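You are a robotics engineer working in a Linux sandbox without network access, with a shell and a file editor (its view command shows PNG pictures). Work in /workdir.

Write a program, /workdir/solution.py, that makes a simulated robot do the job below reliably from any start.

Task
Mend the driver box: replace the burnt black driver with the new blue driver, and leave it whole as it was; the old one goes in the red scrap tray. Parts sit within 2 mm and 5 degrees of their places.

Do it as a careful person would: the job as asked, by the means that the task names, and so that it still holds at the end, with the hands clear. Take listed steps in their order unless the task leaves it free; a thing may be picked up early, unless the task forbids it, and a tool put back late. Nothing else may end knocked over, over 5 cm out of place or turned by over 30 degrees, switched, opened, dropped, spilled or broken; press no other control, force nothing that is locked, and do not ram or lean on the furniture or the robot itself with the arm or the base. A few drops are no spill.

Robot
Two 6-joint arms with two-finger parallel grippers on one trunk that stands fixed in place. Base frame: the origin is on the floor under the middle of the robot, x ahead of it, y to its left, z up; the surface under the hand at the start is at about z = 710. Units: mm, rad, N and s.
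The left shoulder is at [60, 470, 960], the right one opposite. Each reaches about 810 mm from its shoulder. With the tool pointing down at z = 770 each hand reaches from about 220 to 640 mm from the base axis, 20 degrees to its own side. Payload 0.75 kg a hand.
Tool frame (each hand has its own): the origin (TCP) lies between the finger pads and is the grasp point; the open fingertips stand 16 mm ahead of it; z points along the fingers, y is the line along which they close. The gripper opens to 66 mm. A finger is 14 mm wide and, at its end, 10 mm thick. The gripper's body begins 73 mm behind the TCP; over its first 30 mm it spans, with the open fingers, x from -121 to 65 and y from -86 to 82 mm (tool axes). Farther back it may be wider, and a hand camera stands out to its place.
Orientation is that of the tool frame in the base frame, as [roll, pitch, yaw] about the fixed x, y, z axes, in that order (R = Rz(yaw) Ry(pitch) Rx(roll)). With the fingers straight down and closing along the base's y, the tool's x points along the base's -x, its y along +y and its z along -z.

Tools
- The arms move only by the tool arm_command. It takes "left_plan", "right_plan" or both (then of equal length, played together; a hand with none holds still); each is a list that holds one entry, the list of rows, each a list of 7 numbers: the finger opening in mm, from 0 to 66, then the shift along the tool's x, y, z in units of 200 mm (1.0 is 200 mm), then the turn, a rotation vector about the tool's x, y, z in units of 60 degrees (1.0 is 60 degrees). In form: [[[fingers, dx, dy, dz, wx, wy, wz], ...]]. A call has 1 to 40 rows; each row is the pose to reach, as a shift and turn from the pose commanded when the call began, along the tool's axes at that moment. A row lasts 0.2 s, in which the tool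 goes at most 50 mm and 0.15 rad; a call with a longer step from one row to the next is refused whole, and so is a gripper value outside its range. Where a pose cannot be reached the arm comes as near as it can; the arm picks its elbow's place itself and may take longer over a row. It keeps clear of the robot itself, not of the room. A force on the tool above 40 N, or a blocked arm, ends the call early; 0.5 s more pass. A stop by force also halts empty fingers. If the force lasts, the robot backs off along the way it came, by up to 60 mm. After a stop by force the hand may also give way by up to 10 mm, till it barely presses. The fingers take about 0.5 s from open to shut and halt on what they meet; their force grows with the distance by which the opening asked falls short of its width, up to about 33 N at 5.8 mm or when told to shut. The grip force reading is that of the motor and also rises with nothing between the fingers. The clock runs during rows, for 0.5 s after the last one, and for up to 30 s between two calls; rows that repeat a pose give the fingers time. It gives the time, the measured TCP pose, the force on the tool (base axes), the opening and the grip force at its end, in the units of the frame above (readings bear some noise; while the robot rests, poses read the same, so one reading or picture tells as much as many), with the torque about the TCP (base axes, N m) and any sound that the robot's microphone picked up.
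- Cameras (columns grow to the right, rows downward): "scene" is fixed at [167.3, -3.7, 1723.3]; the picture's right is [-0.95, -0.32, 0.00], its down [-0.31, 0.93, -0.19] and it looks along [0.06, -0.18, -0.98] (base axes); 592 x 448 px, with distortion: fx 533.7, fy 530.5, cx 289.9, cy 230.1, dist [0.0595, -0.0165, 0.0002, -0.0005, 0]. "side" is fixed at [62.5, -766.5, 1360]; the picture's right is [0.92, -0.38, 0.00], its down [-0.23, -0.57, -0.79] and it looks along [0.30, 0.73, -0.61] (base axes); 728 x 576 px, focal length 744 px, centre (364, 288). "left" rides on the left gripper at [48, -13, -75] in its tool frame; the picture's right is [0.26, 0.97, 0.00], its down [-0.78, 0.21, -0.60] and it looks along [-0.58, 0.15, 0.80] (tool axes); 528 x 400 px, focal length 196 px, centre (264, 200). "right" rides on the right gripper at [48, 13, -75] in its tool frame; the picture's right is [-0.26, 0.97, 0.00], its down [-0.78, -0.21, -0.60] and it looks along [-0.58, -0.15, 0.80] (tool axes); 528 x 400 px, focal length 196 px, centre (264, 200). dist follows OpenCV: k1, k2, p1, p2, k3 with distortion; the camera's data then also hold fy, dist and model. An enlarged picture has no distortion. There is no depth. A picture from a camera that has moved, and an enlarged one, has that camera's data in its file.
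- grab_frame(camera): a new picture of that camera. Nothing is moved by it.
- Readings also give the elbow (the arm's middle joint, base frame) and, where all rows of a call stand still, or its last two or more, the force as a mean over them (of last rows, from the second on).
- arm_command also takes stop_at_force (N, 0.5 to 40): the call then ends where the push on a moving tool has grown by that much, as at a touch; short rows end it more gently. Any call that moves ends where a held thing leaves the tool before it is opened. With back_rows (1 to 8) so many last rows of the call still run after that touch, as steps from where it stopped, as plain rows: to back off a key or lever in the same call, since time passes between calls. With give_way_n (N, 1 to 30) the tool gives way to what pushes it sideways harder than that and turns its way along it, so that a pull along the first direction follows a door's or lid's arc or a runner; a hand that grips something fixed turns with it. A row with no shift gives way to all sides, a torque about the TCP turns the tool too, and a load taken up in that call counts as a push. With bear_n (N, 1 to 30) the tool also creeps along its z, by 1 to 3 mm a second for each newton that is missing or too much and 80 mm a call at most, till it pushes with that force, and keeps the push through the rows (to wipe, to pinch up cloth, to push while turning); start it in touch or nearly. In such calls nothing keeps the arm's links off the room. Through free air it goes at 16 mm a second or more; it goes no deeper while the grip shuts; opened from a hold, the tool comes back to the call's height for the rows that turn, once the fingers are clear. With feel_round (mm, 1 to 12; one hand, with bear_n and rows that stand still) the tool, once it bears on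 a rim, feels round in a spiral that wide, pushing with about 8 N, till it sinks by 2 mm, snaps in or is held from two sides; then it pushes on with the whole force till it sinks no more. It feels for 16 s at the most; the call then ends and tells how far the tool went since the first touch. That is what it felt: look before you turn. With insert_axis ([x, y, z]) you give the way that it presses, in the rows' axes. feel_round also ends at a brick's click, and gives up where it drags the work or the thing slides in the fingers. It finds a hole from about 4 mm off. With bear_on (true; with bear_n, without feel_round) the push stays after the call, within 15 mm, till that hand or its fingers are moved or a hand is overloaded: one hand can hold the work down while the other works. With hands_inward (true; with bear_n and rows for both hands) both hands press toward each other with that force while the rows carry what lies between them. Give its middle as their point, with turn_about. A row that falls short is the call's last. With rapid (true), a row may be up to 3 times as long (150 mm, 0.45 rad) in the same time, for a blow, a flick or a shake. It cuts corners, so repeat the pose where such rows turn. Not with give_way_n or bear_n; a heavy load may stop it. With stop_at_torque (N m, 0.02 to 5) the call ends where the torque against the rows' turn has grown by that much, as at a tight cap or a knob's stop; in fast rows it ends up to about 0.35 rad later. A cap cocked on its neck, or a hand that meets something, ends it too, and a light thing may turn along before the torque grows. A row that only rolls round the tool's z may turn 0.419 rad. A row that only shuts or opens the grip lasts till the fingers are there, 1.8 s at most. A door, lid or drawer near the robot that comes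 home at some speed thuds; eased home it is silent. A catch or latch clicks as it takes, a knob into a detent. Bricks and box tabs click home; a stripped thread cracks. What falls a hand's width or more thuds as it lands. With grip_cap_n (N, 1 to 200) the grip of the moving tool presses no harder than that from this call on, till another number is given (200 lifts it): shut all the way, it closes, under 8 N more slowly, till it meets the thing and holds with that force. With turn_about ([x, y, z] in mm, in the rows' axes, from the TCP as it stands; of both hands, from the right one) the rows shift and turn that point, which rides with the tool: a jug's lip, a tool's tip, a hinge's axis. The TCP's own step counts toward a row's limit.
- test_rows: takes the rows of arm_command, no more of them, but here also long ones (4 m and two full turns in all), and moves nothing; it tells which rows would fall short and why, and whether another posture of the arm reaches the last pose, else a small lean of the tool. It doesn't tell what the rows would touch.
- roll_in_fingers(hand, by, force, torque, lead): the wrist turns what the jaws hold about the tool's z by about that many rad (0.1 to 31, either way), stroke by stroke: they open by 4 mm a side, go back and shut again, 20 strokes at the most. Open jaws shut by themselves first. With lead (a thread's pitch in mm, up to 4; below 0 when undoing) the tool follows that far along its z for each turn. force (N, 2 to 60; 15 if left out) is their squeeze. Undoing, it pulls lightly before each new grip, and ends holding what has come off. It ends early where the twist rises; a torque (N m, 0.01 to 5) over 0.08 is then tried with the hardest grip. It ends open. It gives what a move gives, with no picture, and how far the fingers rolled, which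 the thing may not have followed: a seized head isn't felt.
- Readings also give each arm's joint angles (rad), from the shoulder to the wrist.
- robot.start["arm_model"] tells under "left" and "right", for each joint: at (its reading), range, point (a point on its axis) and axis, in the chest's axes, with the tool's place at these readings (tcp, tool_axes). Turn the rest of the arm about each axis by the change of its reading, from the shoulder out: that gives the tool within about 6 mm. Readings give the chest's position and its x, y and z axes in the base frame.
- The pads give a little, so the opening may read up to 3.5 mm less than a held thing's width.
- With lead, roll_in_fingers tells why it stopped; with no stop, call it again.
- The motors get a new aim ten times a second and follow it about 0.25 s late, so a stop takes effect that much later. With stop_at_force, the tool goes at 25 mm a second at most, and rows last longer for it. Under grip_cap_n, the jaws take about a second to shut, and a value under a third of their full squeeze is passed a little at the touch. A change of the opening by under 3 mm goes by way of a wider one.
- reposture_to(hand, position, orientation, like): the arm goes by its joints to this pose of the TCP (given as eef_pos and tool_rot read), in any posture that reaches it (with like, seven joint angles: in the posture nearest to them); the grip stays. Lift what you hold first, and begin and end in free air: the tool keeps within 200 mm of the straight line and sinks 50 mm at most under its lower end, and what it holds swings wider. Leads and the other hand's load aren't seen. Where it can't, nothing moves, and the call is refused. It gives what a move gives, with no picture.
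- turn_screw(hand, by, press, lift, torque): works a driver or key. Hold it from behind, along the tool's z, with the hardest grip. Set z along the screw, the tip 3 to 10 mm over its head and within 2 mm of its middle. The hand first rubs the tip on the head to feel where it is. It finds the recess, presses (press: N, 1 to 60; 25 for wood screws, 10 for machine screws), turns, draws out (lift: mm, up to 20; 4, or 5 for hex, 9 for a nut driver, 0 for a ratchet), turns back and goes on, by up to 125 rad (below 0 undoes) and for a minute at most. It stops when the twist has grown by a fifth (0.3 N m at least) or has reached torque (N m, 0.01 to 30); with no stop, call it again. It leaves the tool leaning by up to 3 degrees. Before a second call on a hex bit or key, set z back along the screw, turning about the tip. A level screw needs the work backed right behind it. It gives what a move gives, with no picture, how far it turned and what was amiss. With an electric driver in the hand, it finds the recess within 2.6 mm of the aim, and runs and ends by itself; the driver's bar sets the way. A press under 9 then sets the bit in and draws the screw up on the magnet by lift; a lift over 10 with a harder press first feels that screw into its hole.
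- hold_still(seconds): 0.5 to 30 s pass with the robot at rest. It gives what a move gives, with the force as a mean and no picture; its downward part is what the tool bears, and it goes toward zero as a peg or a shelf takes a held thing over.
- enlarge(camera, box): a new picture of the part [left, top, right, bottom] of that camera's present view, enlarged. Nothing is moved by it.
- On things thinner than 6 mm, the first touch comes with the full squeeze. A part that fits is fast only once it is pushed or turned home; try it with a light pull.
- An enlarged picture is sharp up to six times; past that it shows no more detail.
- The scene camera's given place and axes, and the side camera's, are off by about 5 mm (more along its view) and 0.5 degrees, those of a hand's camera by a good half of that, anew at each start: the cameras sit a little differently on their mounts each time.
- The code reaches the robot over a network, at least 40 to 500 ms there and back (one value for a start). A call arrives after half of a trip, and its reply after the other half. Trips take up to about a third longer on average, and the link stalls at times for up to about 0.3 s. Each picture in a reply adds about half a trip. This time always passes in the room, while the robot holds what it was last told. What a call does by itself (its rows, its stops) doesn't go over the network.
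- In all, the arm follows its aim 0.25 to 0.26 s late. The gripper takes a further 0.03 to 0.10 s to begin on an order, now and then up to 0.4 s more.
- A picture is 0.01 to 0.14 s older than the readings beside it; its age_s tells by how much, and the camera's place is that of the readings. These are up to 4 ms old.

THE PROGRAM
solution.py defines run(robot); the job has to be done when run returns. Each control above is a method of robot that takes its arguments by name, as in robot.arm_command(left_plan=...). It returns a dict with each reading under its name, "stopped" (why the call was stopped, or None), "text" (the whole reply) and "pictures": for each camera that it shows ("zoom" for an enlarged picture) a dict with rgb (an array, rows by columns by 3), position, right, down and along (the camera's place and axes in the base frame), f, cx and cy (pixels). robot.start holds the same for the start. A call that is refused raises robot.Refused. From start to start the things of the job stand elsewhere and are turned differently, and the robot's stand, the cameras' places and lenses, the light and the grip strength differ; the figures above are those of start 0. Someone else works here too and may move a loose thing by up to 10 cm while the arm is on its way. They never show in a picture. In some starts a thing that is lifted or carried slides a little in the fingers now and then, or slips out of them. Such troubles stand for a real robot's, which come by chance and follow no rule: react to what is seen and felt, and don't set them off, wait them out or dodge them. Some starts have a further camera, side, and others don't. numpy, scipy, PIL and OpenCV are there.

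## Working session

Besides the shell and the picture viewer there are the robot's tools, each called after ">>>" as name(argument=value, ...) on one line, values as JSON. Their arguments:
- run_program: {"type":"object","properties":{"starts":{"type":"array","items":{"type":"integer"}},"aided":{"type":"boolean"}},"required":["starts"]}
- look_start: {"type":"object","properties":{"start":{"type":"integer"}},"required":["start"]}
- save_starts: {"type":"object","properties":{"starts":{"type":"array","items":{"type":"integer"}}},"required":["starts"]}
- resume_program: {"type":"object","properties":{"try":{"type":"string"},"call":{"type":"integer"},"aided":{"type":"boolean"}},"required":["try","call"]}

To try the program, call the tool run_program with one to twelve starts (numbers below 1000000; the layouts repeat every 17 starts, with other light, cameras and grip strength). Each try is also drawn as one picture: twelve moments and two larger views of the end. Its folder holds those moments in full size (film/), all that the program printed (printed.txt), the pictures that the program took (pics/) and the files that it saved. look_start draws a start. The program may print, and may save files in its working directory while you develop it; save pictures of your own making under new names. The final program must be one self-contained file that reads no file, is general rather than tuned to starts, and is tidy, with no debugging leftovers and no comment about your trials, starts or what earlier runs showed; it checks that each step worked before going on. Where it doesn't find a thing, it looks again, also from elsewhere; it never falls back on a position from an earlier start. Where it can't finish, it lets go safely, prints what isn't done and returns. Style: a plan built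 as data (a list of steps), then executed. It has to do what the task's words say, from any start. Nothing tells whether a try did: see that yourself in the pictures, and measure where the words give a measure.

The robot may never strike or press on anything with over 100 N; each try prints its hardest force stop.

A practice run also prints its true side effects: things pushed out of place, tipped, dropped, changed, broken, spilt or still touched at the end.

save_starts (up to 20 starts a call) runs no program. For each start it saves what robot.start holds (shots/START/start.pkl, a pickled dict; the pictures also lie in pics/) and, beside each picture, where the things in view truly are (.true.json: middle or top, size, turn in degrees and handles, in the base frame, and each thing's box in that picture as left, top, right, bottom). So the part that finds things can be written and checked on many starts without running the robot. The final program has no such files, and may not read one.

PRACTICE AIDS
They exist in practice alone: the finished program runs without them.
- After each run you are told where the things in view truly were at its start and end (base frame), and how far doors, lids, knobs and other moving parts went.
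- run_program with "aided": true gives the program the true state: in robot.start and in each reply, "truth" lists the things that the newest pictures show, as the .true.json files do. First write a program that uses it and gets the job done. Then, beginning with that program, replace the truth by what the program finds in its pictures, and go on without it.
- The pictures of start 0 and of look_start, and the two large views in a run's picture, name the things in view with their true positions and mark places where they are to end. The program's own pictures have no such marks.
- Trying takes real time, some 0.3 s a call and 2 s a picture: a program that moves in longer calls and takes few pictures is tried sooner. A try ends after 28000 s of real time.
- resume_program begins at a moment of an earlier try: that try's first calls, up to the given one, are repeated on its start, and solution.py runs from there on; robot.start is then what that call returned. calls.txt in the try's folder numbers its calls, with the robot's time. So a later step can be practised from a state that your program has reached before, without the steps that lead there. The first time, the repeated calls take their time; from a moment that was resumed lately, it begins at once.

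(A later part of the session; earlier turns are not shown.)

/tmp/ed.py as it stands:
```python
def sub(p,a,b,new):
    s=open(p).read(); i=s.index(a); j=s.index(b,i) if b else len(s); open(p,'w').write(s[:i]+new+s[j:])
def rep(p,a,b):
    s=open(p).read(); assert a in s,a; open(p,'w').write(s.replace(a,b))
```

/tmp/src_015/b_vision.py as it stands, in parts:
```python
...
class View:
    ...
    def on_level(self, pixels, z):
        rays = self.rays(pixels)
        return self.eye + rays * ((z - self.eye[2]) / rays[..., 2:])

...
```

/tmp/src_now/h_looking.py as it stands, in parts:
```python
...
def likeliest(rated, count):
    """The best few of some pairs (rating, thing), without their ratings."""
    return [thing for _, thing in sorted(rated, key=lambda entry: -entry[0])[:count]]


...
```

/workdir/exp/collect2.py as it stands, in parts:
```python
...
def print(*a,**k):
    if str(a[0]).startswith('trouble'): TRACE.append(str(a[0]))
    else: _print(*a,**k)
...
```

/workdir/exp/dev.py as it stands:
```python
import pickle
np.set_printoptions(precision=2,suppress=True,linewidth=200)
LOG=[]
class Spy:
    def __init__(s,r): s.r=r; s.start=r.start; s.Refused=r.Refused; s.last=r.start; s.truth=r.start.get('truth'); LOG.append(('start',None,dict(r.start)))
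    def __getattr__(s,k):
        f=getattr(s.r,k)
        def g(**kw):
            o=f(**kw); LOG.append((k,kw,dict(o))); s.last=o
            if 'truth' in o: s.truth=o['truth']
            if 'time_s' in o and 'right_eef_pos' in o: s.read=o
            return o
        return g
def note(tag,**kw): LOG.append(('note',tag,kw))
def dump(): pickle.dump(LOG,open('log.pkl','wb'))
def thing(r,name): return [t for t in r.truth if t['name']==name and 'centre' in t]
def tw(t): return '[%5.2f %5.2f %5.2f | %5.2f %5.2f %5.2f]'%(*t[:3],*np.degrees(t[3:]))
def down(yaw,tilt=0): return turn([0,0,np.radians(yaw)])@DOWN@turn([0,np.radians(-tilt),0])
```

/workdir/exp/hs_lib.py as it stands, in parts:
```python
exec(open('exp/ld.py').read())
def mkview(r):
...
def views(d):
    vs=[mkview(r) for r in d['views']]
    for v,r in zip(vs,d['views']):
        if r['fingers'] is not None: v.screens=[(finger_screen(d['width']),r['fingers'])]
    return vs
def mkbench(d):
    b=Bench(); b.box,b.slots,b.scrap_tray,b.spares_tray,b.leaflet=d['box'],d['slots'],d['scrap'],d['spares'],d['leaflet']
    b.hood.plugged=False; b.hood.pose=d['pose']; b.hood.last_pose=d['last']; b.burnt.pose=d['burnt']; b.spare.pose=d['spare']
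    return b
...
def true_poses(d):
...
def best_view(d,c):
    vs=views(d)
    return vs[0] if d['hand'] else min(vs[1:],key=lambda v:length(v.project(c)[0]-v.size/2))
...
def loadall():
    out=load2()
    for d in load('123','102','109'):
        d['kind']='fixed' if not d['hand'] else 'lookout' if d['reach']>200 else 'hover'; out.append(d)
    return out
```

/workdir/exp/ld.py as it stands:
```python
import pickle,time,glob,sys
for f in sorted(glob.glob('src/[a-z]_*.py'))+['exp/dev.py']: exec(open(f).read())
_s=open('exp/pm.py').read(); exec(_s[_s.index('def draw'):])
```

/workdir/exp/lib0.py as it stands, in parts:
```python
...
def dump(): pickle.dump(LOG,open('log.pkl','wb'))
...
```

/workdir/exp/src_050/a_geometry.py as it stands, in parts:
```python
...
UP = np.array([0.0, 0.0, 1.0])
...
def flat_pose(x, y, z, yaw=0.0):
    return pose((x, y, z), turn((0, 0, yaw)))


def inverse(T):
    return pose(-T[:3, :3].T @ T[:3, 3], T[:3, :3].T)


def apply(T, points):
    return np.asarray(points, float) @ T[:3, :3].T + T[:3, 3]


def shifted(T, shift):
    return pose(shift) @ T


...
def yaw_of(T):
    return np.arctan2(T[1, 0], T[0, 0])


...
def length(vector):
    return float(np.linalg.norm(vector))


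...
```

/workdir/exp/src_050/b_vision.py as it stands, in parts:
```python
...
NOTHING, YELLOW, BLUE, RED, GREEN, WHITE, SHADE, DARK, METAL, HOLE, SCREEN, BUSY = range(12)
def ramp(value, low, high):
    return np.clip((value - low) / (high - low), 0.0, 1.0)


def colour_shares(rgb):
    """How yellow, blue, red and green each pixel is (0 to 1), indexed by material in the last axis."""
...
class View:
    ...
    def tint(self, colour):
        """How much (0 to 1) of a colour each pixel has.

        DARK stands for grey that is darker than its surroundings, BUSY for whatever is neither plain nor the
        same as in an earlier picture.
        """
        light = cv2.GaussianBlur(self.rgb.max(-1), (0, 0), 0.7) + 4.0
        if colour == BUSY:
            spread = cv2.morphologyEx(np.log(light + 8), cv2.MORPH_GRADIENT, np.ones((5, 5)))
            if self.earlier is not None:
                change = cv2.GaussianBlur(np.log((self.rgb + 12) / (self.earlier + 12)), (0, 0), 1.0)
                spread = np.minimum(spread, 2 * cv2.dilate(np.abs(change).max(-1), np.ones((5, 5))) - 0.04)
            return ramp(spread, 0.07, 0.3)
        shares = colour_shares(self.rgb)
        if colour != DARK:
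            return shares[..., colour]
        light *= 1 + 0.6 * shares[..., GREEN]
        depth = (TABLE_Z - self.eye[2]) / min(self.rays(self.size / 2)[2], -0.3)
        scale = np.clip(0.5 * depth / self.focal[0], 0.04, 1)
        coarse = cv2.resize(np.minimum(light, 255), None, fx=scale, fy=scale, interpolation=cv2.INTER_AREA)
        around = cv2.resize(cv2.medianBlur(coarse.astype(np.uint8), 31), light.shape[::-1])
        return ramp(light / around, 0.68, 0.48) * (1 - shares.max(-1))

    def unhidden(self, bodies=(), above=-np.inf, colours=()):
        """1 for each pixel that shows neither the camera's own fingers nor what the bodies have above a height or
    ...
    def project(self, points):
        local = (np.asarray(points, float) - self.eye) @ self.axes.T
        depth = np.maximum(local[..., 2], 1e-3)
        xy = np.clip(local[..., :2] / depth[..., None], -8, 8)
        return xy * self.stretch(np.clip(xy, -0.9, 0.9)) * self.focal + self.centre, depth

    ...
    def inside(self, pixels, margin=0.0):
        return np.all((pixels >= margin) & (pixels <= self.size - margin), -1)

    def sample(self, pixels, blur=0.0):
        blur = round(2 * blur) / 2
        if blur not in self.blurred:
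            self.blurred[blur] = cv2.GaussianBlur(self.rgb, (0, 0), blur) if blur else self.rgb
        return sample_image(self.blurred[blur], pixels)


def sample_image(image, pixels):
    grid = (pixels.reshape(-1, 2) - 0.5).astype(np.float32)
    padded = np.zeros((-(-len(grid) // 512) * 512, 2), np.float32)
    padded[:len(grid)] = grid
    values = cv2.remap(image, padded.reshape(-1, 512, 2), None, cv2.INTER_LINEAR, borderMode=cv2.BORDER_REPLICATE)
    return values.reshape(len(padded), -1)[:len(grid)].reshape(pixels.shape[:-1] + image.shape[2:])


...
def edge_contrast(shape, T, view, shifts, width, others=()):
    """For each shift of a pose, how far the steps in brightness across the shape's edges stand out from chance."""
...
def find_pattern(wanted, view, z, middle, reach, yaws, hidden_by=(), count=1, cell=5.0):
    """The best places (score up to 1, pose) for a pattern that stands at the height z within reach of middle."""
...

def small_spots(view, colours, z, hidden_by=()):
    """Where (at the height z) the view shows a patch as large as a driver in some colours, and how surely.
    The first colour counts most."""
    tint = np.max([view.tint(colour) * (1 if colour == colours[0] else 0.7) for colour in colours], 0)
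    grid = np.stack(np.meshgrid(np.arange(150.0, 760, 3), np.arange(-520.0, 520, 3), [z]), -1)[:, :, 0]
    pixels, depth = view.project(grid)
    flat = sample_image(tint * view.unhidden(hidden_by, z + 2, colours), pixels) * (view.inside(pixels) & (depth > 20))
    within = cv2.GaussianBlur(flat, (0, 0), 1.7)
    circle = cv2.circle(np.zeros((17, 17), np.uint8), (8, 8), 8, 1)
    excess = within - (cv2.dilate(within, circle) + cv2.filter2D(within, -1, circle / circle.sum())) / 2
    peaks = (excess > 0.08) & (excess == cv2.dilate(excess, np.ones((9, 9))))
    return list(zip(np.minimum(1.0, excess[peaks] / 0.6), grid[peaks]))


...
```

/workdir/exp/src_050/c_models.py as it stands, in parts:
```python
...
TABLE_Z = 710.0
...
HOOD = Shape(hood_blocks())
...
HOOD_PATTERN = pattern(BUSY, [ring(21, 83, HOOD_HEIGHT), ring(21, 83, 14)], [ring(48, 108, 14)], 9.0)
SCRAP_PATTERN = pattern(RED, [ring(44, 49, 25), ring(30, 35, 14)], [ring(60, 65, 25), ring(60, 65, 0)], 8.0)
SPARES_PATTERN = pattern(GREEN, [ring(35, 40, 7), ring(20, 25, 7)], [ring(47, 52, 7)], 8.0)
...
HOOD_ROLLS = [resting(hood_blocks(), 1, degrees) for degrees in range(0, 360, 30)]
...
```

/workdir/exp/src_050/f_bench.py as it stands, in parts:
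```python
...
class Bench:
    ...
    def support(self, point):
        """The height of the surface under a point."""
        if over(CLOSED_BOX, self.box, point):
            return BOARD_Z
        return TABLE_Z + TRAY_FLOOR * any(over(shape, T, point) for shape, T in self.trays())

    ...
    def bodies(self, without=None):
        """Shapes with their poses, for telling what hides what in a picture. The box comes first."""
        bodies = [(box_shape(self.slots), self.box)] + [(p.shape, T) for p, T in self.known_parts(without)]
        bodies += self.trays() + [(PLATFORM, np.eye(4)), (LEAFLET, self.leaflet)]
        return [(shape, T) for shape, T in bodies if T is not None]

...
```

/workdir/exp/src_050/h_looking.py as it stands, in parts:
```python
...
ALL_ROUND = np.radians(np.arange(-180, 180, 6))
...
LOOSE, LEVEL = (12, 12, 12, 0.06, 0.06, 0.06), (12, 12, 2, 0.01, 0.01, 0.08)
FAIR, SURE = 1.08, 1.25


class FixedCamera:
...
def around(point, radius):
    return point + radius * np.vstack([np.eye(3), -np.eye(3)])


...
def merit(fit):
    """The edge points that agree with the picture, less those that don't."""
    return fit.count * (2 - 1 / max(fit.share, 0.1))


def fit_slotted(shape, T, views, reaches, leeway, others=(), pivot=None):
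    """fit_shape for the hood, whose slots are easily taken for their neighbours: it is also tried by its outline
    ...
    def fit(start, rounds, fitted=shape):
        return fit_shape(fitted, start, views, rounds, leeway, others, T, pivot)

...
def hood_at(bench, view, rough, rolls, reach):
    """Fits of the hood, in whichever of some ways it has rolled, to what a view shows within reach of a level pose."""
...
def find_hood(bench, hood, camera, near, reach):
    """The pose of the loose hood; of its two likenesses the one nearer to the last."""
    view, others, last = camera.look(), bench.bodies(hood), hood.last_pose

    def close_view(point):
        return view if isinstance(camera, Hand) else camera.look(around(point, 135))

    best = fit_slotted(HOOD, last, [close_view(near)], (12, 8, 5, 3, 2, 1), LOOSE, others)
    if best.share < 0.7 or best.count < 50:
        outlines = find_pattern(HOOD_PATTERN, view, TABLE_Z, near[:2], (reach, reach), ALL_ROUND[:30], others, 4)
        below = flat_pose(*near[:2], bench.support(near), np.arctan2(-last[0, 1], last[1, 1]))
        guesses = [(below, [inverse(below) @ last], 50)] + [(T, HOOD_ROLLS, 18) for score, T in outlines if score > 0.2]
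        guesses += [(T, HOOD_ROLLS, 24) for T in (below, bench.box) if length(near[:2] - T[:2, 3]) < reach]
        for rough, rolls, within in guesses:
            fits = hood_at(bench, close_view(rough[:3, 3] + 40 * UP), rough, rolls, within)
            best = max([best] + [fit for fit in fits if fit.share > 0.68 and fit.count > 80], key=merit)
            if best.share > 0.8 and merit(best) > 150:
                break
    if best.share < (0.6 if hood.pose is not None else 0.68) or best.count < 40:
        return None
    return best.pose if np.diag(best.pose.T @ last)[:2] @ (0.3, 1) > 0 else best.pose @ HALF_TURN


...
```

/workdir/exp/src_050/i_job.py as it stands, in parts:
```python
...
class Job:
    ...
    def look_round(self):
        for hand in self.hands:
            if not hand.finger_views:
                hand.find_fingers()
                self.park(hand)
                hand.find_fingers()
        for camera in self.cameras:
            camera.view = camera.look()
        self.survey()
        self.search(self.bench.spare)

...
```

View /tmp/m.png

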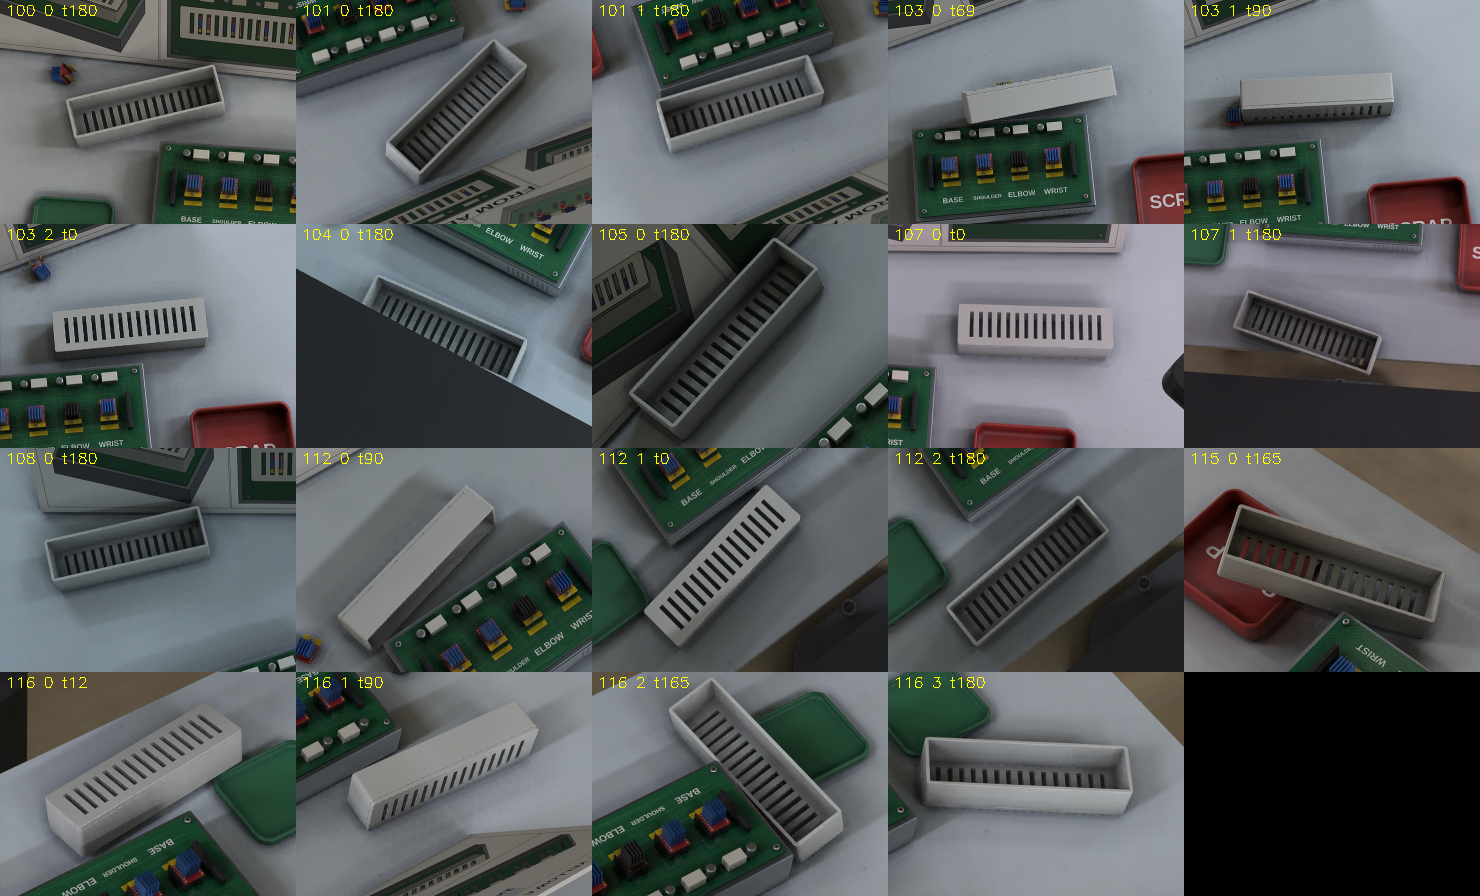

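```bash
cd /workdir && cat > exp/t70.py <<'EOF'
exec(open('exp/hs_lib.py').read())
def find_rectangles(view, half, z, middle, reach, hidden_by=(), count=3, cell=2.0, use_change=True):
    n = int((reach + length(half)) / cell) + 2
    steps = cell * np.arange(-n, n + 1)
    grid = np.stack(np.meshgrid(middle[0] + steps, middle[1] + steps, [z]), -1)[:, :, 0]
    pixels, depth = view.project(grid)
    free = view.unhidden(hidden_by, z - 4)
    if use_change and view.earlier is not None:
        change = cv2.GaussianBlur(np.log((view.rgb + 12) / (view.earlier + 12)), (0, 0), 1.0)
        free = free * ramp(cv2.dilate(np.abs(change).max(-1), np.ones((5, 5))), 0.02, 0.06)
    shown = sample_image(np.float32(free), pixels) * (view.inside(pixels) & (depth > 20))
    flat = cv2.GaussianBlur(np.log(view.sample(pixels, 0.5).mean(-1) + 12), (0, 0), 0.7)
    slope = cv2.Sobel(flat, -1, 1, 0) + 1j * cv2.Sobel(flat, -1, 0, 1)
    slope = np.complex64(np.tanh(np.abs(slope) / P['sat']) * np.exp(4j * np.angle(slope) / 2) * shown)
    best, which = np.full(flat.shape, -1.0, np.float32), np.zeros(flat.shape)
    a, b = np.round(np.array(half) / cell).astype(int)
    for yaw in np.radians(range(0, 180, 3)):
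        M = cv2.getRotationMatrix2D((n, n), np.degrees(yaw), 1)
        along = (slope * np.exp(-2j * yaw)).real
        e = cv2.warpAffine(np.float32(np.sign(along) * np.maximum(np.abs(along) - P['cut'] * np.abs(slope), 0) / (1 - P['cut'])), M, flat.shape)
        long = cv2.dilate(cv2.blur(np.maximum(e, 0), (1, 2 * b)), np.ones((1, P['d'])))
        short = cv2.dilate(cv2.blur(np.maximum(-e, 0), (2 * a, 1)), np.ones((P['d'], 1)))
        sides = [np.roll(long, a, 1), np.roll(long, -a, 1), np.roll(short, b, 0), np.roll(short, -b, 0)]
        score = P['f'](sides)
        score = cv2.warpAffine(score, M, flat.shape, flags=cv2.WARP_INVERSE_MAP)
        which[score > best] = yaw
        best = np.maximum(best, score)
    found = []
    for _ in range(count):
        i, j = np.unravel_index(best.argmax(), best.shape)
        found.append((float(best[i, j]), flat_pose(*grid[i, j, :2], TABLE_Z, which[i, j])))
        best[max(0, i - 8):i + 9, max(0, j - 8):j + 9] = -1
    return found
P=dict(sat=.4,cut=.5,d=1,f=lambda s:(s[0]*s[1])**.5*(.15+(s[2]+s[3])/2)**.5)
def errs(cands,d):
    t=d['truth']['white slotted hood']; c=np.array(t['centre'])
    bx=d['truth'].get('stepper driver box'); off=(d['box'][:2,3]-bx['centre'][:2]) if bx else 0
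    out=[]
    for s,T in cands:
        dy=(np.degrees(yaw_of(T))-t['yaw']-90+90)%180-90
        loc=(T[:2,3]-c[:2]-off)@T[:2,:2]
        out.append((round(s,2),int(np.abs(loc).max()),int(abs(dy))))
    return out
def rank(e,lim=18,ang=9):
    return next((k for k,(s,p,a) in enumerate(e) if p<=lim and a<=ang),-1)
if __name__=='__main__':
    tot=[0,0,0]
    for d in loadall():
        t=d['truth']['white slotted hood']
        if d['kind']=='hover' or t['centre'][2]>780: continue
        v=views(d)[0]; b=mkbench(d); others=b.bodies(b.hood); near=d['near']
        old=errs(find_pattern(HOOD_PATTERN, v, TABLE_Z, near[:2], (450,450), ALL_ROUND[:30], others, 4),d)
        t0=time.time()
        new=[x for half,z in (((24,85),35),((17.5,85),48)) for x in find_rectangles(v,half,TABLE_Z+z,near,260,others,3)]
        new=errs(sorted(new,key=lambda x:-x[0]),d)
        ro,rn=rank(old),rank(new); tot[0]+=1; tot[1]+=ro>=0; tot[2]+=rn>=0
        print(d['run'][-3:],d['n'],d['cam'],'t%d'%t['tilt'],'old',ro,old[max(ro,0)],'new',rn,new[max(rn,0)],new[0][0],'%.1fs'%(time.time()-t0))
    print(tot)
EOF
python exp/t70.py
```

```text
100 0 scene t180 old 0 (0.63, 2, 1) new -1 (nan, 286, 19) nan 0.9s
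100 0 side t180 old 0 (0.74, 2, 1) new -1 (nan, 212, 2) nan 0.9s
100 0 left t180 old 0 (0.51, 17, 1) new 0 (0.65, 13, 2) 0.65 0.7s
101 0 scene t180 old 0 (0.7, 5, 6) new -1 (nan, 369, 24) nan 0.8s
101 0 side t180 old 0 (0.6, 5, 0) new -1 (nan, 272, 24) nan 0.8s
101 0 right t180 old 0 (0.57, 5, 0) new -1 (nan, 215, 0) nan 0.7s
101 1 scene t180 old 0 (0.64, 4, 2) new -1 (nan, 186, 74) nan 0.8s
101 1 side t180 old 0 (0.71, 4, 2) new -1 (nan, 248, 2) nan 0.9s
101 1 right t180 old 0 (0.65, 7, 2) new -1 (nan, 124, 89) nan 0.8s
103 0 scene t69 old 2 (0.39, 4, 3) new 0 (0.74, 5, 3) 0.74 0.8s
103 0 side t69 old 0 (0.49, 9, 3) new 0 (0.5, 12, 0) 0.5 0.9s
103 0 right t69 old -1 (0.33, 36, 3) new 4 (0.35, 9, 3) nan 0.7s
103 1 scene t90 old -1 (0.47, 38, 3) new -1 (nan, 403, 3) nan 0.8s
103 1 side t90 old 0 (0.54, 8, 3) new -1 (nan, 258, 21) nan 0.8s
103 1 right t90 old 0 (0.47, 8, 3) new -1 (0.5, 31, 0) 0.5 0.8s
103 2 scene t0 old 0 (0.69, 17, 0) new 0 (0.84, 1, 0) 0.84 0.7s
103 2 side t0 old 0 (0.66, 2, 0) new -1 (nan, 313, 69) nan 0.8s
103 2 right t0 old 0 (0.58, 12, 0) new 0 (0.57, 5, 0) 0.57 0.7s
104 0 scene t180 old 0 (0.64, 4, 2) new -1 (nan, 250, 4) nan 0.8s
104 0 side t180 old 0 (0.63, 9, 4) new -1 (nan, 342, 86) nan 0.8s
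104 0 right t180 old -1 (0.53, 25, 2) new -1 (nan, 278, 67) nan 0.7s
105 0 scene t180 old -1 (0.6, 21, 0) new -1 (nan, 286, 6) nan 0.8s
105 0 side t180 old -1 (0.43, 27, 6) new 0 (0.68, 4, 0) 0.68 0.8s
105 0 left t180 old 0 (0.5, 17, 6) new 0 (0.69, 4, 0) 0.69 0.7s
107 0 scene t0 old 0 (0.65, 9, 2) new -1 (nan, 168, 1) nan 0.8s
107 0 side t0 old 0 (0.79, 14, 2) new -1 (nan, 335, 86) nan 0.9s
107 0 right t0 old 0 (0.55, 14, 2) new 0 (0.74, 2, 1) 0.74 0.8s
107 1 scene t180 old 0 (0.74, 0, 3) new -1 (nan, 244, 15) nan 0.8s
107 1 side t180 old 0 (0.79, 0, 3) new 2 (0.85, 1, 0) nan 0.8s
107 1 right t180 old -1 (0.41, 370, 21) new -1 (nan, 147, 69) nan 0.7s
108 0 scene t180 old 0 (0.6, 1, 4) new 4 (0.59, 12, 4) nan 0.7s
108 0 side t180 old -1 (0.34, 398, 22) new 0 (0.6, 4, 1) 0.6 0.8s
108 0 left t180 old 0 (0.32, 17, 2) new 0 (0.48, 3, 1) 0.48 0.7s
112 0 scene t90 old 0 (0.5, 6, 1) new -1 (nan, 333, 13) nan 0.7s
112 0 side t90 old 0 (0.68, 2, 1) new -1 (nan, 369, 77) nan 0.8s
112 0 left t90 old -1 (0.35, 223, 7) new 0 (0.69, 6, 1) 0.69 0.7s
112 1 scene t0 old 0 (0.61, 2, 2) new -1 (nan, 306, 10) nan 0.7s
112 1 side t0 old 0 (0.65, 2, 4) new -1 (nan, 365, 8) nan 0.8s
112 1 left t0 old 0 (0.37, 17, 2) new 2 (0.69, 4, 1) nan 0.7s
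112 2 scene t180 old 0 (0.78, 2, 2) new -1 (nan, 317, 83) nan 0.7s
112 2 side t180 old 0 (0.81, 2, 2) new -1 (nan, 161, 86) nan 0.8s
112 2 left t180 old 0 (0.61, 2, 2) new 4 (0.4, 3, 2) 0.54 0.7s
115 0 scene t165 old 0 (0.62, 17, 9) new -1 (nan, 115, 27) nan 0.8s
115 0 side t165 old 0 (0.64, 8, 3) new -1 (nan, 282, 60) nan 0.8s
115 0 right t165 old -1 (0.43, 285, 27) new -1 (0.26, 112, 27) 0.26 0.7s
116 0 scene t12 old 0 (0.48, 10, 5) new -1 (nan, 201, 55) nan 0.8s
116 0 side t12 old 0 (0.67, 9, 5) new -1 (nan, 268, 5) nan 0.9s
116 0 left t12 old -1 (0.53, 292, 5) new 3 (0.42, 8, 2) 0.65 0.8s
116 1 scene t90 old 0 (0.47, 3, 2) new -1 (nan, 310, 86) nan 0.8s
116 1 side t90 old -1 (0.44, 28, 2) new -1 (nan, 322, 65) nan 0.8s
116 1 left t90 old -1 (0.37, 23, 8) new 0 (0.47, 4, 1) 0.47 0.7s
116 2 scene t165 old 0 (0.6, 2, 3) new -1 (nan, 317, 17) nan 0.8s
116 2 side t165 old 0 (0.67, 7, 3) new -1 (nan, 198, 86) nan 0.8s
116 2 left t165 old 0 (0.51, 7, 3) new -1 (nan, 246, 85) nan 0.8s
116 3 scene t180 old 0 (0.47, 17, 4) new -1 (nan, 239, 61) nan 0.8s
116 3 side t180 old 0 (0.68, 6, 4) new -1 (nan, 200, 34) nan 0.8s
116 3 left t180 old 0 (0.73, 5, 2) new -1 (nan, 89, 79) nan 0.7s
102 39 scene t180 old 0 (0.65, 2, 2) new 0 (0.75, 6, 2) 0.75 0.8s
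109 40 scene t90 old -1 (0.49, 352, 41) new -1 (nan, 360, 1) nan 0.8s
109 50 side t90 old 1 (0.28, 18, 1) new -1 (nan, 282, 1) nan 0.9s
109 131 scene t0 old 0 (0.73, 6, 1) new -1 (nan, 241, 49) nan 0.8s
109 155 scene t0 old 0 (0.69, 4, 1) new -1 (nan, 226, 49) nan 0.8s
109 180 scene t0 old 0 (0.68, 5, 1) new -1 (nan, 325, 44) nan 0.8s
123 107 scene t90 old -1 (0.5, 51, 9) new 3 (0.64, 0, 0) nan 0.8s
123 117 side t90 old -1 (0.49, 44, 3) new 0 (0.23, 1, 0) 0.23 0.9s
123 127 right t90 old -1 (0.47, 124, 3) new 0 (0.33, 3, 0) 0.33 0.8s
123 129 right t90 old -1 (0.38, 116, 9) new -1 (nan, 254, 60) nan 0.7s
123 132 left t90 old -1 (0.41, 447, 86) new -1 (nan, 335, 42) nan 0.8s
123 168 scene t90 old -1 (0.46, 41, 1) new -1 (nan, 245, 5) nan 0.8s
123 200 scene t90 old -1 (0.46, 41, 1) new -1 (nan, 287, 5) nan 0.8s
123 210 side t90 old -1 (0.47, 31, 1) new -1 (nan, 311, 77) nan 0.8s
123 239 scene t90 old -1 (0.46, 40, 7) new -1 (nan, 285, 5) nan 0.8s
123 249 side t90 old -1 (0.5, 337, 83) new -1 (nan, 332, 22) nan 0.8s
123 273 scene t90 old -1 (0.46, 43, 1) new -1 (nan, 263, 79) nan 0.8s
123 364 scene t0 old 0 (0.75, 11, 1) new -1 (nan, 346, 76) nan 0.8s
[75, 51, 22]/workdir/exp/t70.py:34: RuntimeWarning: invalid value encountered in sqrt
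  P=dict(sat=.4,cut=.5,d=1,f=lambda s:(s[0]*s[1])**.5*(.15+(s[2]+s[3])/2)**.5)
```

```bash
cd /workdir && sed -i 's/score = P\[.f.\](sides)/score = P["f"](np.maximum(sides,0))/' exp/t70.py && cat > exp/t71.py <<'EOF'
__name__='x'; exec(open('exp/t70.py').read())
D=[d for d in loadall() if d['kind']!='hover' and d['truth']['white slotted hood']['centre'][2]<780]
def ev(label,verbose=False,**k):
    R=[]
    for d in D:
        v=views(d)[0]; b=mkbench(d); others=b.bodies(b.hood); near=d['near']
        new=[x for half,z in (((24,85),35),((17.5,85),48)) for x in find_rectangles(v,half,TABLE_Z+z,near,260,others,3,**k)]
        new=errs(sorted(new,key=lambda x:-x[0]),d); r=rank(new); R.append((d['hand'],r))
        if verbose and r!=0: print(' ',d['run'][-3:],d['n'],d['cam'],'t%d'%d['truth']['white slotted hood']['tilt'],r,new)
    for h in 0,1: print(label,'hand' if h else 'fixed',[sum(hh==h and 0<=r<=k for hh,r in R) for k in (0,1,3,5)],sum(hh==h for hh,r in R))
if sys.argv[1]=='a':
    ev('base',True); ev('nochange',use_change=False)
else:
    P['d']=3; ev('d3'); P['d']=1; P['sat']=.2; ev('sat.2')
EOF
python exp/t71.py a > /tmp/a.txt & python exp/t71.py b > /tmp/b.txt; wait; cat /tmp/a.txt /tmp/b.txt
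```

```text
  103 0 right t69 1 [(0.42, 48, 9), (0.39, 11, 6), (0.35, 9, 3), (0.34, 116, 9), (0.29, 14, 6), (0.25, 29, 6)]
  103 1 scene t90 -1 [(0.51, 155, 3), (0.48, 155, 3), (0.47, 155, 3), (0.33, 431, 45), (0.29, 241, 3), (0.29, 223, 6)]
  103 1 right t90 -1 [(0.5, 31, 0), (0.43, 151, 3), (0.42, 31, 3), (0.38, 121, 87), (0.34, 91, 87), (0.3, 143, 6)]
  104 0 scene t180 -1 [(0.45, 98, 4), (0.41, 98, 4), (0.41, 88, 4), (0.33, 42, 4), (0.26, 45, 1), (0.25, 45, 1)]
  104 0 right t180 5 [(0.54, 96, 4), (0.45, 96, 4), (0.39, 29, 4), (0.27, 50, 1), (0.27, 29, 4), (0.26, 18, 4)]
  107 1 right t180 -1 [(0.5, 133, 15), (0.49, 119, 15), (0.45, 301, 75), (0.43, 135, 15), (0.41, 303, 75), (0.37, 305, 75)]
  108 0 side t180 1 [(0.64, 258, 4), (0.6, 4, 1), (0.49, 258, 4), (0.45, 25, 2), (0.4, 50, 1), (0.34, 30, 1)]
  112 2 left t180 4 [(0.54, 94, 4), (0.52, 113, 4), (0.52, 94, 4), (0.42, 48, 4), (0.4, 3, 2), (0.31, 59, 2)]
  115 0 right t165 -1 [(0.26, 112, 27), (0.26, 36, 9), (0.24, 106, 27), (0.21, 144, 27), (0.19, 37, 9), (0.19, 164, 27)]
  116 0 scene t12 3 [(0.51, 145, 5), (0.47, 145, 5), (0.36, 65, 5), (0.3, 9, 2), (0.23, 12, 2), (0.22, 29, 2)]
  116 0 left t12 3 [(0.65, 79, 5), (0.56, 73, 5), (0.52, 99, 5), (0.42, 8, 2), (0.41, 35, 2), (0.39, 55, 2)]
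  116 1 scene t90 2 [(0.54, 104, 4), (0.5, 128, 4), (0.48, 4, 2), (0.28, 14, 4), (0.25, 3, 4), (0.19, 32, 4)]
  116 2 scene t165 2 [(0.52, 116, 86), (0.51, 144, 86), (0.48, 5, 2), (0.45, 18, 1), (0.39, 42, 2), (0.38, 17, 4)]
  116 2 left t165 2 [(0.59, 108, 86), (0.54, 62, 86), (0.53, 8, 4), (0.52, 2, 4), (0.37, 31, 4), (0.36, 108, 86)]
base fixed [47, 48, 51, 51] 53
base hand [14, 15, 17, 19] 22
nochange fixed [45, 48, 50, 51] 53
nochange hand [14, 15, 17, 19] 22
d3 fixed [47, 49, 52, 52] 53
d3 hand [14, 16, 18, 19] 22
sat.2 fixed [49, 52, 52, 52] 53
sat.2 hand [15, 16, 16, 19] 22
```

```bash
cd /workdir && python - <<'EOF'
s=open('exp/t70.py').read()
s=s.replace("free = view.unhidden(hidden_by, z - 4)","free = view.unhidden(hidden_by, P['above'](z))")
s=s.replace("long = cv2.dilate(cv2.blur(np.maximum(e, 0), (1, 2 * b))","hid = P['neutral'] * (1 - cv2.warpAffine(np.float32(shown), M, flat.shape))\n        long = cv2.dilate(cv2.blur(np.maximum(e, 0) + hid, (1, 2 * b))")
s=s.replace("cv2.blur(np.maximum(-e, 0), (2 * a, 1))","cv2.blur(np.maximum(-e, 0) + hid, (2 * a, 1))")
s=s.replace("P=dict(sat=.4,cut=.5,d=1,","P=dict(above=lambda z:z-4,neutral=0,sat=.2,cut=.5,d=3,")
s=s.replace("use_change=True","use_change=False")
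open('exp/t70.py','w').write(s)
s=open('exp/t71.py').read()
s=s[:s.index("if sys.argv")]+'''
base=dict(P)
for k in sys.argv[1:]:
    P.update(base); v=k.endswith('!'); k=k.rstrip('!'); P.update(eval('dict(%s)'%k)); ev(k,v)
'''
open('exp/t71.py','w').write(s)
EOF
python exp/t71.py "d=3" "above=lambda z:720" "above=lambda z:720,neutral=.3" "above=lambda z:740,neutral=.2" "d=1,above=lambda z:720,neutral=.3" > /tmp/a.txt & python exp/t71.py "sat=.12,above=lambda z:720,neutral=.3" "cut=.8,above=lambda z:720,neutral=.3" "f=lambda s:np.prod(s+.05,0)**.25,above=lambda z:720,neutral=.3" "f=lambda s:np.prod(s+.05,0)**.25" "f=lambda s:np.mean(s,0)+np.min(s,0),above=lambda z:720,neutral=.3" > /tmp/b.txt; wait; cat /tmp/a.txt /tmp/b.txt
```

```text
Still running in the background as job /tmp/bash_jobs.1000/79824b3a6fca (pid 6345).
```

```bash
cat /tmp/a.txt /tmp/b.txt
```

```text
d=3 fixed [48, 48, 52, 52] 53
d=3 hand [15, 16, 16, 18] 22
above=lambda z:720 fixed [46, 47, 48, 48] 53
above=lambda z:720 hand [16, 16, 16, 16] 22
above=lambda z:720,neutral=.3 fixed [49, 49, 49, 50] 53
above=lambda z:720,neutral=.3 hand [17, 17, 18, 18] 22
above=lambda z:740,neutral=.2 fixed [51, 51, 51, 51] 53
above=lambda z:740,neutral=.2 hand [18, 18, 19, 21] 22
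d=1,above=lambda z:720,neutral=.3 fixed [48, 49, 50, 50] 53
d=1,above=lambda z:720,neutral=.3 hand [17, 18, 18, 19] 22
sat=.12,above=lambda z:720,neutral=.3 fixed [48, 49, 49, 49] 53
sat=.12,above=lambda z:720,neutral=.3 hand [16, 17, 17, 17] 22
cut=.8,above=lambda z:720,neutral=.3 fixed [49, 50, 51, 51] 53
cut=.8,above=lambda z:720,neutral=.3 hand [17, 18, 21, 21] 22
f=lambda s:np.prod(s+.05,0)**.25,above=lambda z:720,neutral=.3 fixed [50, 50, 50, 51] 53
f=lambda s:np.prod(s+.05,0)**.25,above=lambda z:720,neutral=.3 hand [15, 16, 19, 20] 22
f=lambda s:np.prod(s+.05,0)**.25 fixed [48, 51, 52, 52] 53
f=lambda s:np.prod(s+.05,0)**.25 hand [14, 15, 16, 17] 22
f=lambda s:np.mean(s,0)+np.min(s,0),above=lambda z:720,neutral=.3 fixed [50, 50, 50, 51] 53
f=lambda s:np.mean(s,0)+np.min(s,0),above=lambda z:720,neutral=.3 hand [14, 16, 18, 18] 22
```

```bash
cd /workdir && cat > exp/t72.py <<'EOF'
# full find_hood pipeline on stored pictures.  usage: t72.py srcdir part nparts [kinds]
import sys
src=sys.argv[1]
_l=open('exp/hs_lib.py').read().replace("exec(open('exp/ld.py').read())","exec(open('exp/ld.py').read().replace('src/',src+'/'))"); exec(_l)
class FakeHand(Hand):
    def __init__(s,v): s.v=v
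    def look(s,points=None): return s.v
class FakeCam:
    def __init__(s,vs): s.vs=vs; s.n=0
    def look(s,points=None):
        if points is None: return s.vs[0]
        s.n+=1; c=np.mean(points,0)
        z=min(s.vs[1:],key=lambda v:length(v.project(c)[0]-v.size/2))
        return z if length(z.project(c)[0]-z.size/2)<.2*z.size[0] else s.vs[0]
def judge(d,T):
    t=d['truth']['white slotted hood']; c=np.array(t['centre'])
    if T is None: return 'NONE',''
    bx=d['truth'].get('stepper driver box'); off=(d['box'][:3,3]-bx['centre'])*(1,1,0) if bx else 0
    m=apply(T,HOOD.middle); eye=d['views'][0]['eye']; m=eye+(m-eye)*(c[2]-eye[2])/(m[2]-eye[2]) if not d['hand'] else m
    e=length((m-c-off)[:2]); tilt=np.degrees(np.arccos(T[2,2])); dy=abs((np.degrees(np.arctan2(-T[0,1],T[1,1]))-t['yaw']-90+90)%180-90)
    key=(d['run'],tuple(c)); side=np.sign(T[:2,2]@(np.cos(np.radians(t['yaw']+90)),np.sin(np.radians(t['yaw']+90)))) if 30<tilt<150 else 0
    ok=e<(22 if d['hand'] else 14) and abs(tilt-t['tilt'])<16 and (dy<9 or c[2]>785)
    return 'ok' if ok else 'BAD','e%.0f tilt%.0f dy%.0f z%.0f side%d'%(e,tilt,dy,apply(T,HOOD.middle)[2]-c[2],side)
if __name__=='__main__':
    part,n=int(sys.argv[2]),int(sys.argv[3]); kinds=sys.argv[4].split(',')
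    for k,d in enumerate([d for d in loadall() if d['kind'] in kinds]):
        if k%n!=part: continue
        t=d['truth']['white slotted hood']; vs=views(d); b=mkbench(d)
        if d['kind']=='hover' and d['run'].startswith('051'): continue
        cam=FakeHand(vs[0]) if d['hand'] else FakeCam(vs)
        t0=time.time(); T=find_hood(b,b.hood,cam,d['near'],d['reach'])
        print(d['run'][-3:],d['n'],d['cam'],d['kind'],'t%d'%t['tilt'],*judge(d,T),'%.0fs'%(time.time()-t0),flush=True)
EOF
(nohup python exp/t72.py exp/src_050 0 1 fixed,lookout > /tmp/old.txt 2>&1 &) ; cat exp/ed.py; grep -n "BUSY\|earlier\|HOOD_PATTERN\|camera.view\b\|merit" src/*.py
```

```text
def sub(p,a,b,new):
    s=open(p).read(); i=s.index(a); j=s.index(b,i) if b else len(s); open(p,'w').write(s[:i]+new+s[j:])
def rep(p,a,b):
    s=open(p).read(); assert a in s,a; open(p,'w').write(s.replace(a,b))
src/b_vision.py:3:NOTHING, YELLOW, BLUE, RED, GREEN, WHITE, SHADE, DARK, METAL, HOLE, SCREEN, BUSY = range(12)
src/b_vision.py:36:        self.earlier = None
src/b_vision.py:52:        DARK stands for grey that is darker than its surroundings, BUSY for whatever is neither plain nor the
src/b_vision.py:53:        same as in an earlier picture.
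src/b_vision.py:56:        if colour == BUSY:
src/b_vision.py:58:            if self.earlier is not None:
src/b_vision.py:59:                change = cv2.GaussianBlur(np.log((self.rgb + 12) / (self.earlier + 12)), (0, 0), 1.0)
src/c_models.py:121:HOOD_PATTERN = pattern(BUSY, [ring(21, 83, HOOD_HEIGHT), ring(21, 83, 14)], [ring(48, 108, 14)], 9.0)
src/f_bench.py:89:        self.hood = Part("hood", HOOD, (BUSY,), *hood)
src/h_looking.py:18:            view.earlier = self.view.rgb
src/h_looking.py:49:def merit(fit):
src/h_looking.py:64:        return merit(there) - 1.5 * ((inverse(T) @ there.pose)[1, 3] / leeway[1]) ** 2 - abs(slots), slots, there
src/h_looking.py:66:    best = max(fit(T, reaches), fit(fit(T, reaches[:-1], OUTLINES[shape]).pose, reaches[-2:]), key=merit)
src/h_looking.py:69:        if not slots or merit(there) < 50:
src/h_looking.py:93:                for T, close in zip(roughs, views) for way in (np.eye(4), HALF_TURN)[:1 + either_way]), key=merit)
src/h_looking.py:112:        fit = max((fit_box(bench, view, T, reaches, leeway, fingers[:3, 3]) for T in starts), key=merit)
src/h_looking.py:240:        outlines = find_pattern(HOOD_PATTERN, view, TABLE_Z, near[:2], (reach, reach), ALL_ROUND[:30], others, 4)
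src/h_looking.py:246:            best = max([best] + [fit for fit in fits if fit.share > 0.68 and fit.count > 80], key=merit)
src/h_looking.py:247:            if best.share > 0.8 and merit(best) > 150:
src/h_looking.py:262:        sight = camera.view.eye - seen[:3, 3]
src/h_looking.py:283:        best = max(fits, key=merit)
src/i_job.py:328:            camera.view = camera.look()
```

```bash
cd /workdir && python - <<'EOF'
exec(open('exp/ed.py').read())
p='src/b_vision.py'
rep(p,"SCREEN, BUSY = range(12)","SCREEN = range(11)")
rep(p,"        self.earlier = None\n","")
sub(p,'        """How much (0 to 1) of a colour each pixel has.','        shares = colour_shares(self.rgb)\n        if colour != DARK','        """How much (0 to 1) of a colour each pixel has. DARK stands for grey that is darker than its surroundings."""\n')
rep(p,"        light *= 1 + 0.6 * shares[..., GREEN]\n","        light = (cv2.GaussianBlur(self.rgb.max(-1), (0, 0), 0.7) + 4.0) * (1 + 0.6 * shares[..., GREEN])\n")
rep(p,"def small_spots(",'''def find_rectangles(view, half, z, middle, reach, hidden_by, count, cell=2.0):
    """The best places (score up to 1, pose) for a level rectangle at the height z, by the edges along its sides."""
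    n, (a, b) = int((reach + length(half)) / cell), np.round(np.divide(half, cell)).astype(int)
    grid = np.stack(np.meshgrid(*(m + cell * np.arange(-n, n + 1) for m in middle[:2]), [z]), -1)[:, :, 0]
    pixels, depth = view.project(grid)
    shown = sample_image(view.unhidden(hidden_by, TABLE_Z + 30), pixels) * (view.inside(pixels) & (depth > 20))
    light = cv2.GaussianBlur(np.log(view.sample(pixels, 0.5).mean(-1) + 12), (0, 0), 0.7)
    slope, angle = cv2.cartToPolar(cv2.Sobel(light, -1, 1, 0), cv2.Sobel(light, -1, 0, 1))
    strength, yaws, scores = shown * np.tanh(5 * slope), np.linspace(0, np.pi, 60, False).tolist(), []
    for yaw in yaws:
        squarely, turning = np.cos(2 * (angle - yaw)), cv2.getRotationMatrix2D((n, n), np.degrees(yaw), 1)
        sides = []
        for axis, size, away in (1, (1, 2 * b), a), (0, (2 * a, 1), b):
            edges = strength * ramp(squarely if axis else -squarely, 0.7, 1.0) + 0.2 * (1 - shown)
            lines = cv2.dilate(cv2.blur(cv2.warpAffine(edges, turning, light.shape), size), np.ones((3, 3)))
            sides += [np.roll(np.abs(lines), shift, axis) for shift in (-away, away)]
        score = np.sqrt(sides[0] * sides[1] * (0.15 + (sides[2] + sides[3]) / 2))
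        scores.append(cv2.warpAffine(score, turning, light.shape, flags=cv2.WARP_INVERSE_MAP))
    best, which, found = np.max(scores, 0), np.argmax(scores, 0), []
    for _ in range(count):
        i, j = np.unravel_index(best.argmax(), best.shape)
        found.append((float(best[i, j]), flat_pose(*grid[i, j], yaws[which[i, j]])))
        best[max(0, i - a):i + a, max(0, j - a):j + a] = -1
    return found


def small_spots(''')
p='src/c_models.py'
sub(p,"HOOD_PATTERN =","SCRAP_PATTERN","")
rep('src/f_bench.py',"HOOD, (BUSY,), *hood","HOOD, (), *hood")
p='src/h_looking.py'
rep(p,"            view.earlier = self.view.rgb\n","")
rep('src/i_job.py',"        for camera in self.cameras:\n            camera.view = camera.look()\n","")
rep(p,'''def merit(fit):
    """The edge points that agree with the picture, less those that don't."""
    return fit.count * (2 - 1 / max(fit.share, 0.1))
''','''def merit(fit, strictness=1):
    """The edge points that agree with the picture, less so many times those that don't."""
    return fit.count * (1 + strictness - strictness / max(fit.share, 0.1))
''')
sub(p,"    best = fit_slotted(HOOD, last,","    if best.share < (0.6 if",'''    def credit(fit):
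        return merit(fit, 2)

    best = fit_slotted(HOOD, last, [close_view(near)], (12, 8, 5, 3, 2, 1), LOOSE, others)
    if best.share < 0.7 or best.count < 50 or hood.missing and credit(best) < 150:
        tops = [(score, on_level(T, TABLE_Z)) for width, height in ((48, 35), (35, 48))
                for score, T in find_rectangles(view, (width / 2, 85), TABLE_Z + height, near, reach, others, 3)]
        below = flat_pose(*near[:2], bench.support(near), np.arctan2(-last[0, 1], last[1, 1]))
        guesses = [(T, HOOD_ROLLS, 16) for T in likeliest(tops, 4)] + [(below, [inverse(below) @ last], 50)]
        guesses += [(T, HOOD_ROLLS, 24) for T in (below, bench.box) if length(near[:2] - T[:2, 3]) < reach]
        for rough, rolls, within in guesses:
            fits = hood_at(bench, close_view(rough[:3, 3] + 40 * UP), rough, rolls, within)
            best = max([best] + [fit for fit in fits if fit.share > 0.68 and fit.count > 55], key=credit)
            if credit(best) > 150:
                break
    DEBUG.append(best)
''')
rep(p,"FAIR, SURE = 1.08, 1.25\n","FAIR, SURE = 1.08, 1.25\nDEBUG = []\n")
rep('exp/t72.py',"'%.0fs'%(time.time()-t0),","'%.0fs'%(time.time()-t0),'%.2f %d'%DEBUG[-1][1:] if 'DEBUG' in globals() else '',")
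EOF
(nohup python exp/t72.py src 0 1 fixed,lookout > /tmp/new.txt 2>&1 &) ; sleep 560; cat /tmp/old.txt | wc -l; cat /tmp/new.txt | wc -l
```

```text
20
21
```

```bash
sleep 575; cat /tmp/old.txt | wc -l; cat /tmp/new.txt | wc -l
```

```text
43
49
```

```bash
sleep 540; paste -d'|' <(cut -d' ' -f1-3,5- /tmp/old.txt) <(cut -d' ' -f6- /tmp/new.txt) | grep -v "ok .*|ok " ; wc -l /tmp/old.txt /tmp/new.txt
```

```text
100 0 left t180 ok e10 tilt178 dy1 z5 side0 40s|BAD e12 tilt60 dy1 z17 side1 48s 0.94 124
101 0 scene t180 BAD e7 tilt1 dy0 z-28 side0 29s|ok e1 tilt178 dy0 z-11 side0 11s 0.83 572
101 0 side t180 NONE  36s|ok e0 tilt177 dy2 z-5 side0 58s 0.69 590
101 0 right t180 BAD e13 tilt150 dy1 z2 side0 41s|ok e2 tilt179 dy1 z1 side0 38s 0.90 185
103 0 scene t69 ok e2 tilt66 dy2 z3 side1 45s|BAD e3 tilt117 dy3 z-7 side-1 49s 0.85 77
103 0 right t69 NONE  33s|BAD e5 tilt115 dy0 z-0 side-1 48s 0.99 131
103 1 scene t90 NONE  25s|BAD e8 tilt113 dy3 z8 side-1 29s 0.81 93
103 1 right t90 NONE  32s|BAD e29 tilt124 dy3 z9 side-1 36s 0.82 73
103 2 side t0 BAD e5 tilt16 dy0 z-2 side0 13s|ok e1 tilt2 dy0 z-2 side0 12s 0.97 703
104 0 scene t180 ok e1 tilt178 dy0 z3 side0 8s|NONE  34s 0.35 121
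105 0 scene t180 ok e1 tilt179 dy0 z-6 side0 31s|BAD e44 tilt118 dy0 z10 side-1 39s 0.69 87
105 0 side t180 NONE  39s|ok e3 tilt180 dy1 z-2 side0 14s 0.86 320
105 0 left t180 BAD e5 tilt61 dy0 z4 side1 11s|BAD e5 tilt61 dy0 z5 side1 12s 0.99 162
107 1 scene t180 ok e3 tilt176 dy1 z-4 side0 27s|BAD e6 tilt2 dy1 z-31 side0 10s 0.91 385
107 1 right t180 NONE  34s|ok e1 tilt180 dy1 z-1 side0 14s 0.84 292
108 0 side t180 NONE  31s|NONE  39s 0.30 96
108 0 left t180 NONE  31s|BAD e2 tilt153 dy6 z10 side0 35s 0.74 56
112 0 scene t90 NONE  47s|BAD e50 tilt60 dy1 z8 side1 59s 0.83 80
112 0 left t90 NONE  38s|BAD e19 tilt62 dy0 z-18 side1 42s 0.82 104
112 2 scene t180 ok e1 tilt179 dy0 z-2 side0 42s|BAD e2 tilt5 dy1 z-29 side0 12s 0.93 571
115 0 side t165 NONE  35s|NONE  58s 0.13 42
115 0 right t165 NONE  32s|BAD e7 tilt87 dy0 z-13 side-1 38s 0.99 101
116 0 left t12 NONE  27s|ok e3 tilt8 dy1 z2 side0 9s 0.91 386
116 1 side t90 NONE  40s|BAD e325 tilt112 dy3 z-1 side-1 58s 0.88 68
116 1 left t90 NONE  29s|BAD e11 tilt60 dy5 z5 side1 36s 0.82 90
102 39 scene t180 BAD e7 tilt3 dy1 z-21 side0 14s|BAD e6 tilt3 dy1 z-30 side0 10s 0.85 458
109 40 scene t90 NONE  50s|ok e1 tilt90 dy0 z-3 side1 49s 0.99 93
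109 50 side t90 ok e0 tilt90 dy0 z-6 side1 20s|NONE  34s 0.11 72
123 107 scene t90 NONE  47s|ok e6 tilt106 dy1 z8 side-1 57s 0.80 86
|BAD e38 tilt173 dy0 z-5 side0 59s 0.78 146
|BAD e18 tilt68 dy0 z-12 side1 41s 0.95 130
|ok e4 tilt91 dy0 z-3 side-1 38s 0.97 114
|ok e6 tilt90 dy1 z-2 side1 29s 1.00 64
  64 /tmp/old.txt
  68 /tmp/new.txt
 132 total
```

```bash
cd /workdir && pkill -f t72.py; cp /tmp/old.txt exp/hood_old.txt; cat > exp/t73.py <<'EOF'
import sys
A=sys.argv[:]; sys.argv[1:]=['src']; __name__='x'; exec(open('exp/t72.py').read())
part=int(A[1]); OUT={}
for k,d in enumerate([d for d in loadall() if d['kind']!='hover' and d['truth']['white slotted hood']['centre'][2]<780]):
    if k%2!=part: continue
    if d['run'].endswith('123') and d['n'] in(200,239,249,273,364) or d['run'].endswith('109') and d['n']>100: continue
    vs=views(d); b=mkbench(d); others=b.bodies(b.hood); near=d['near']; t0=time.time()
    cam=FakeHand(vs[0]) if d['hand'] else FakeCam(vs)
    tops=sorted([(s,w,on_level(T,TABLE_Z)) for w,h in((48,35),(35,48)) for s,T in find_rectangles(vs[0],(w/2,85),TABLE_Z+h,near,450,others,3)],key=lambda e:-e[0])
    rec=dict(tops=tops,fits=[])
    steps=np.arange(-16,17,2); shifts=np.array(list(product(steps,steps,[0])))
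    for ci,(s,w,rough) in enumerate(tops[:2]):
        v=cam.look(around(rough[:3,3]+40*UP,135)) if not d['hand'] else vs[0]
        for ri,roll in enumerate(HOOD_ROLLS):
            best=(-9,None)
            for yaw in(-.05,0,.05):
                T=rough@flat_pose(0,0,0,yaw)@roll; c=edge_contrast(HOOD,T,v,shifts,2.,others)
                if c.max()>best[0]: best=c.max(),shifted(T,shifts[c.argmax()])
            rec['fits'].append((ci,ri,best[0],tuple(fit_slotted(HOOD,best[1],[v],(8,5,3,2,1),(12,12,12,.15,.15,.1),others))))
            if ri%3==0: rec['fits'].append((ci,ri,None,tuple(fit_slotted(HOOD,rough@roll,[v],(8,5,3,2,1),(12,12,12,.15,.15,.1),others))))
    c=np.array(d['truth']['white slotted hood']['centre']); v=best_view(d,c); bx=d['truth'].get('stepper driver box'); off=(d['box'][:3,3]-bx['centre'])*(1,1,0) if bx else np.zeros(3)
    rec['true']=[tuple(fit_slotted(HOOD,shifted(T,off),[v],(8,5,3,2,1),(12,12,12,.15,.15,.1),others)) for T in true_poses(d)]
    OUT[(d['run'],d['n'],d['cam'])]=rec; pickle.dump(OUT,open('exp/fits%d.pkl'%part,'wb')); print(k,'%.0f'%(time.time()-t0),flush=True)
EOF
(nohup python exp/t73.py 0 > /tmp/a.txt 2>&1 &) ; (nohup python exp/t73.py 1 > /tmp/b.txt 2>&1 &) ; sleep 570; tail -n3 /tmp/a.txt /tmp/b.txt
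```

```text
==> /tmp/a.txt <==
44 19
46 30
48 36

==> /tmp/b.txt <==
43 36
45 27
47 24
```

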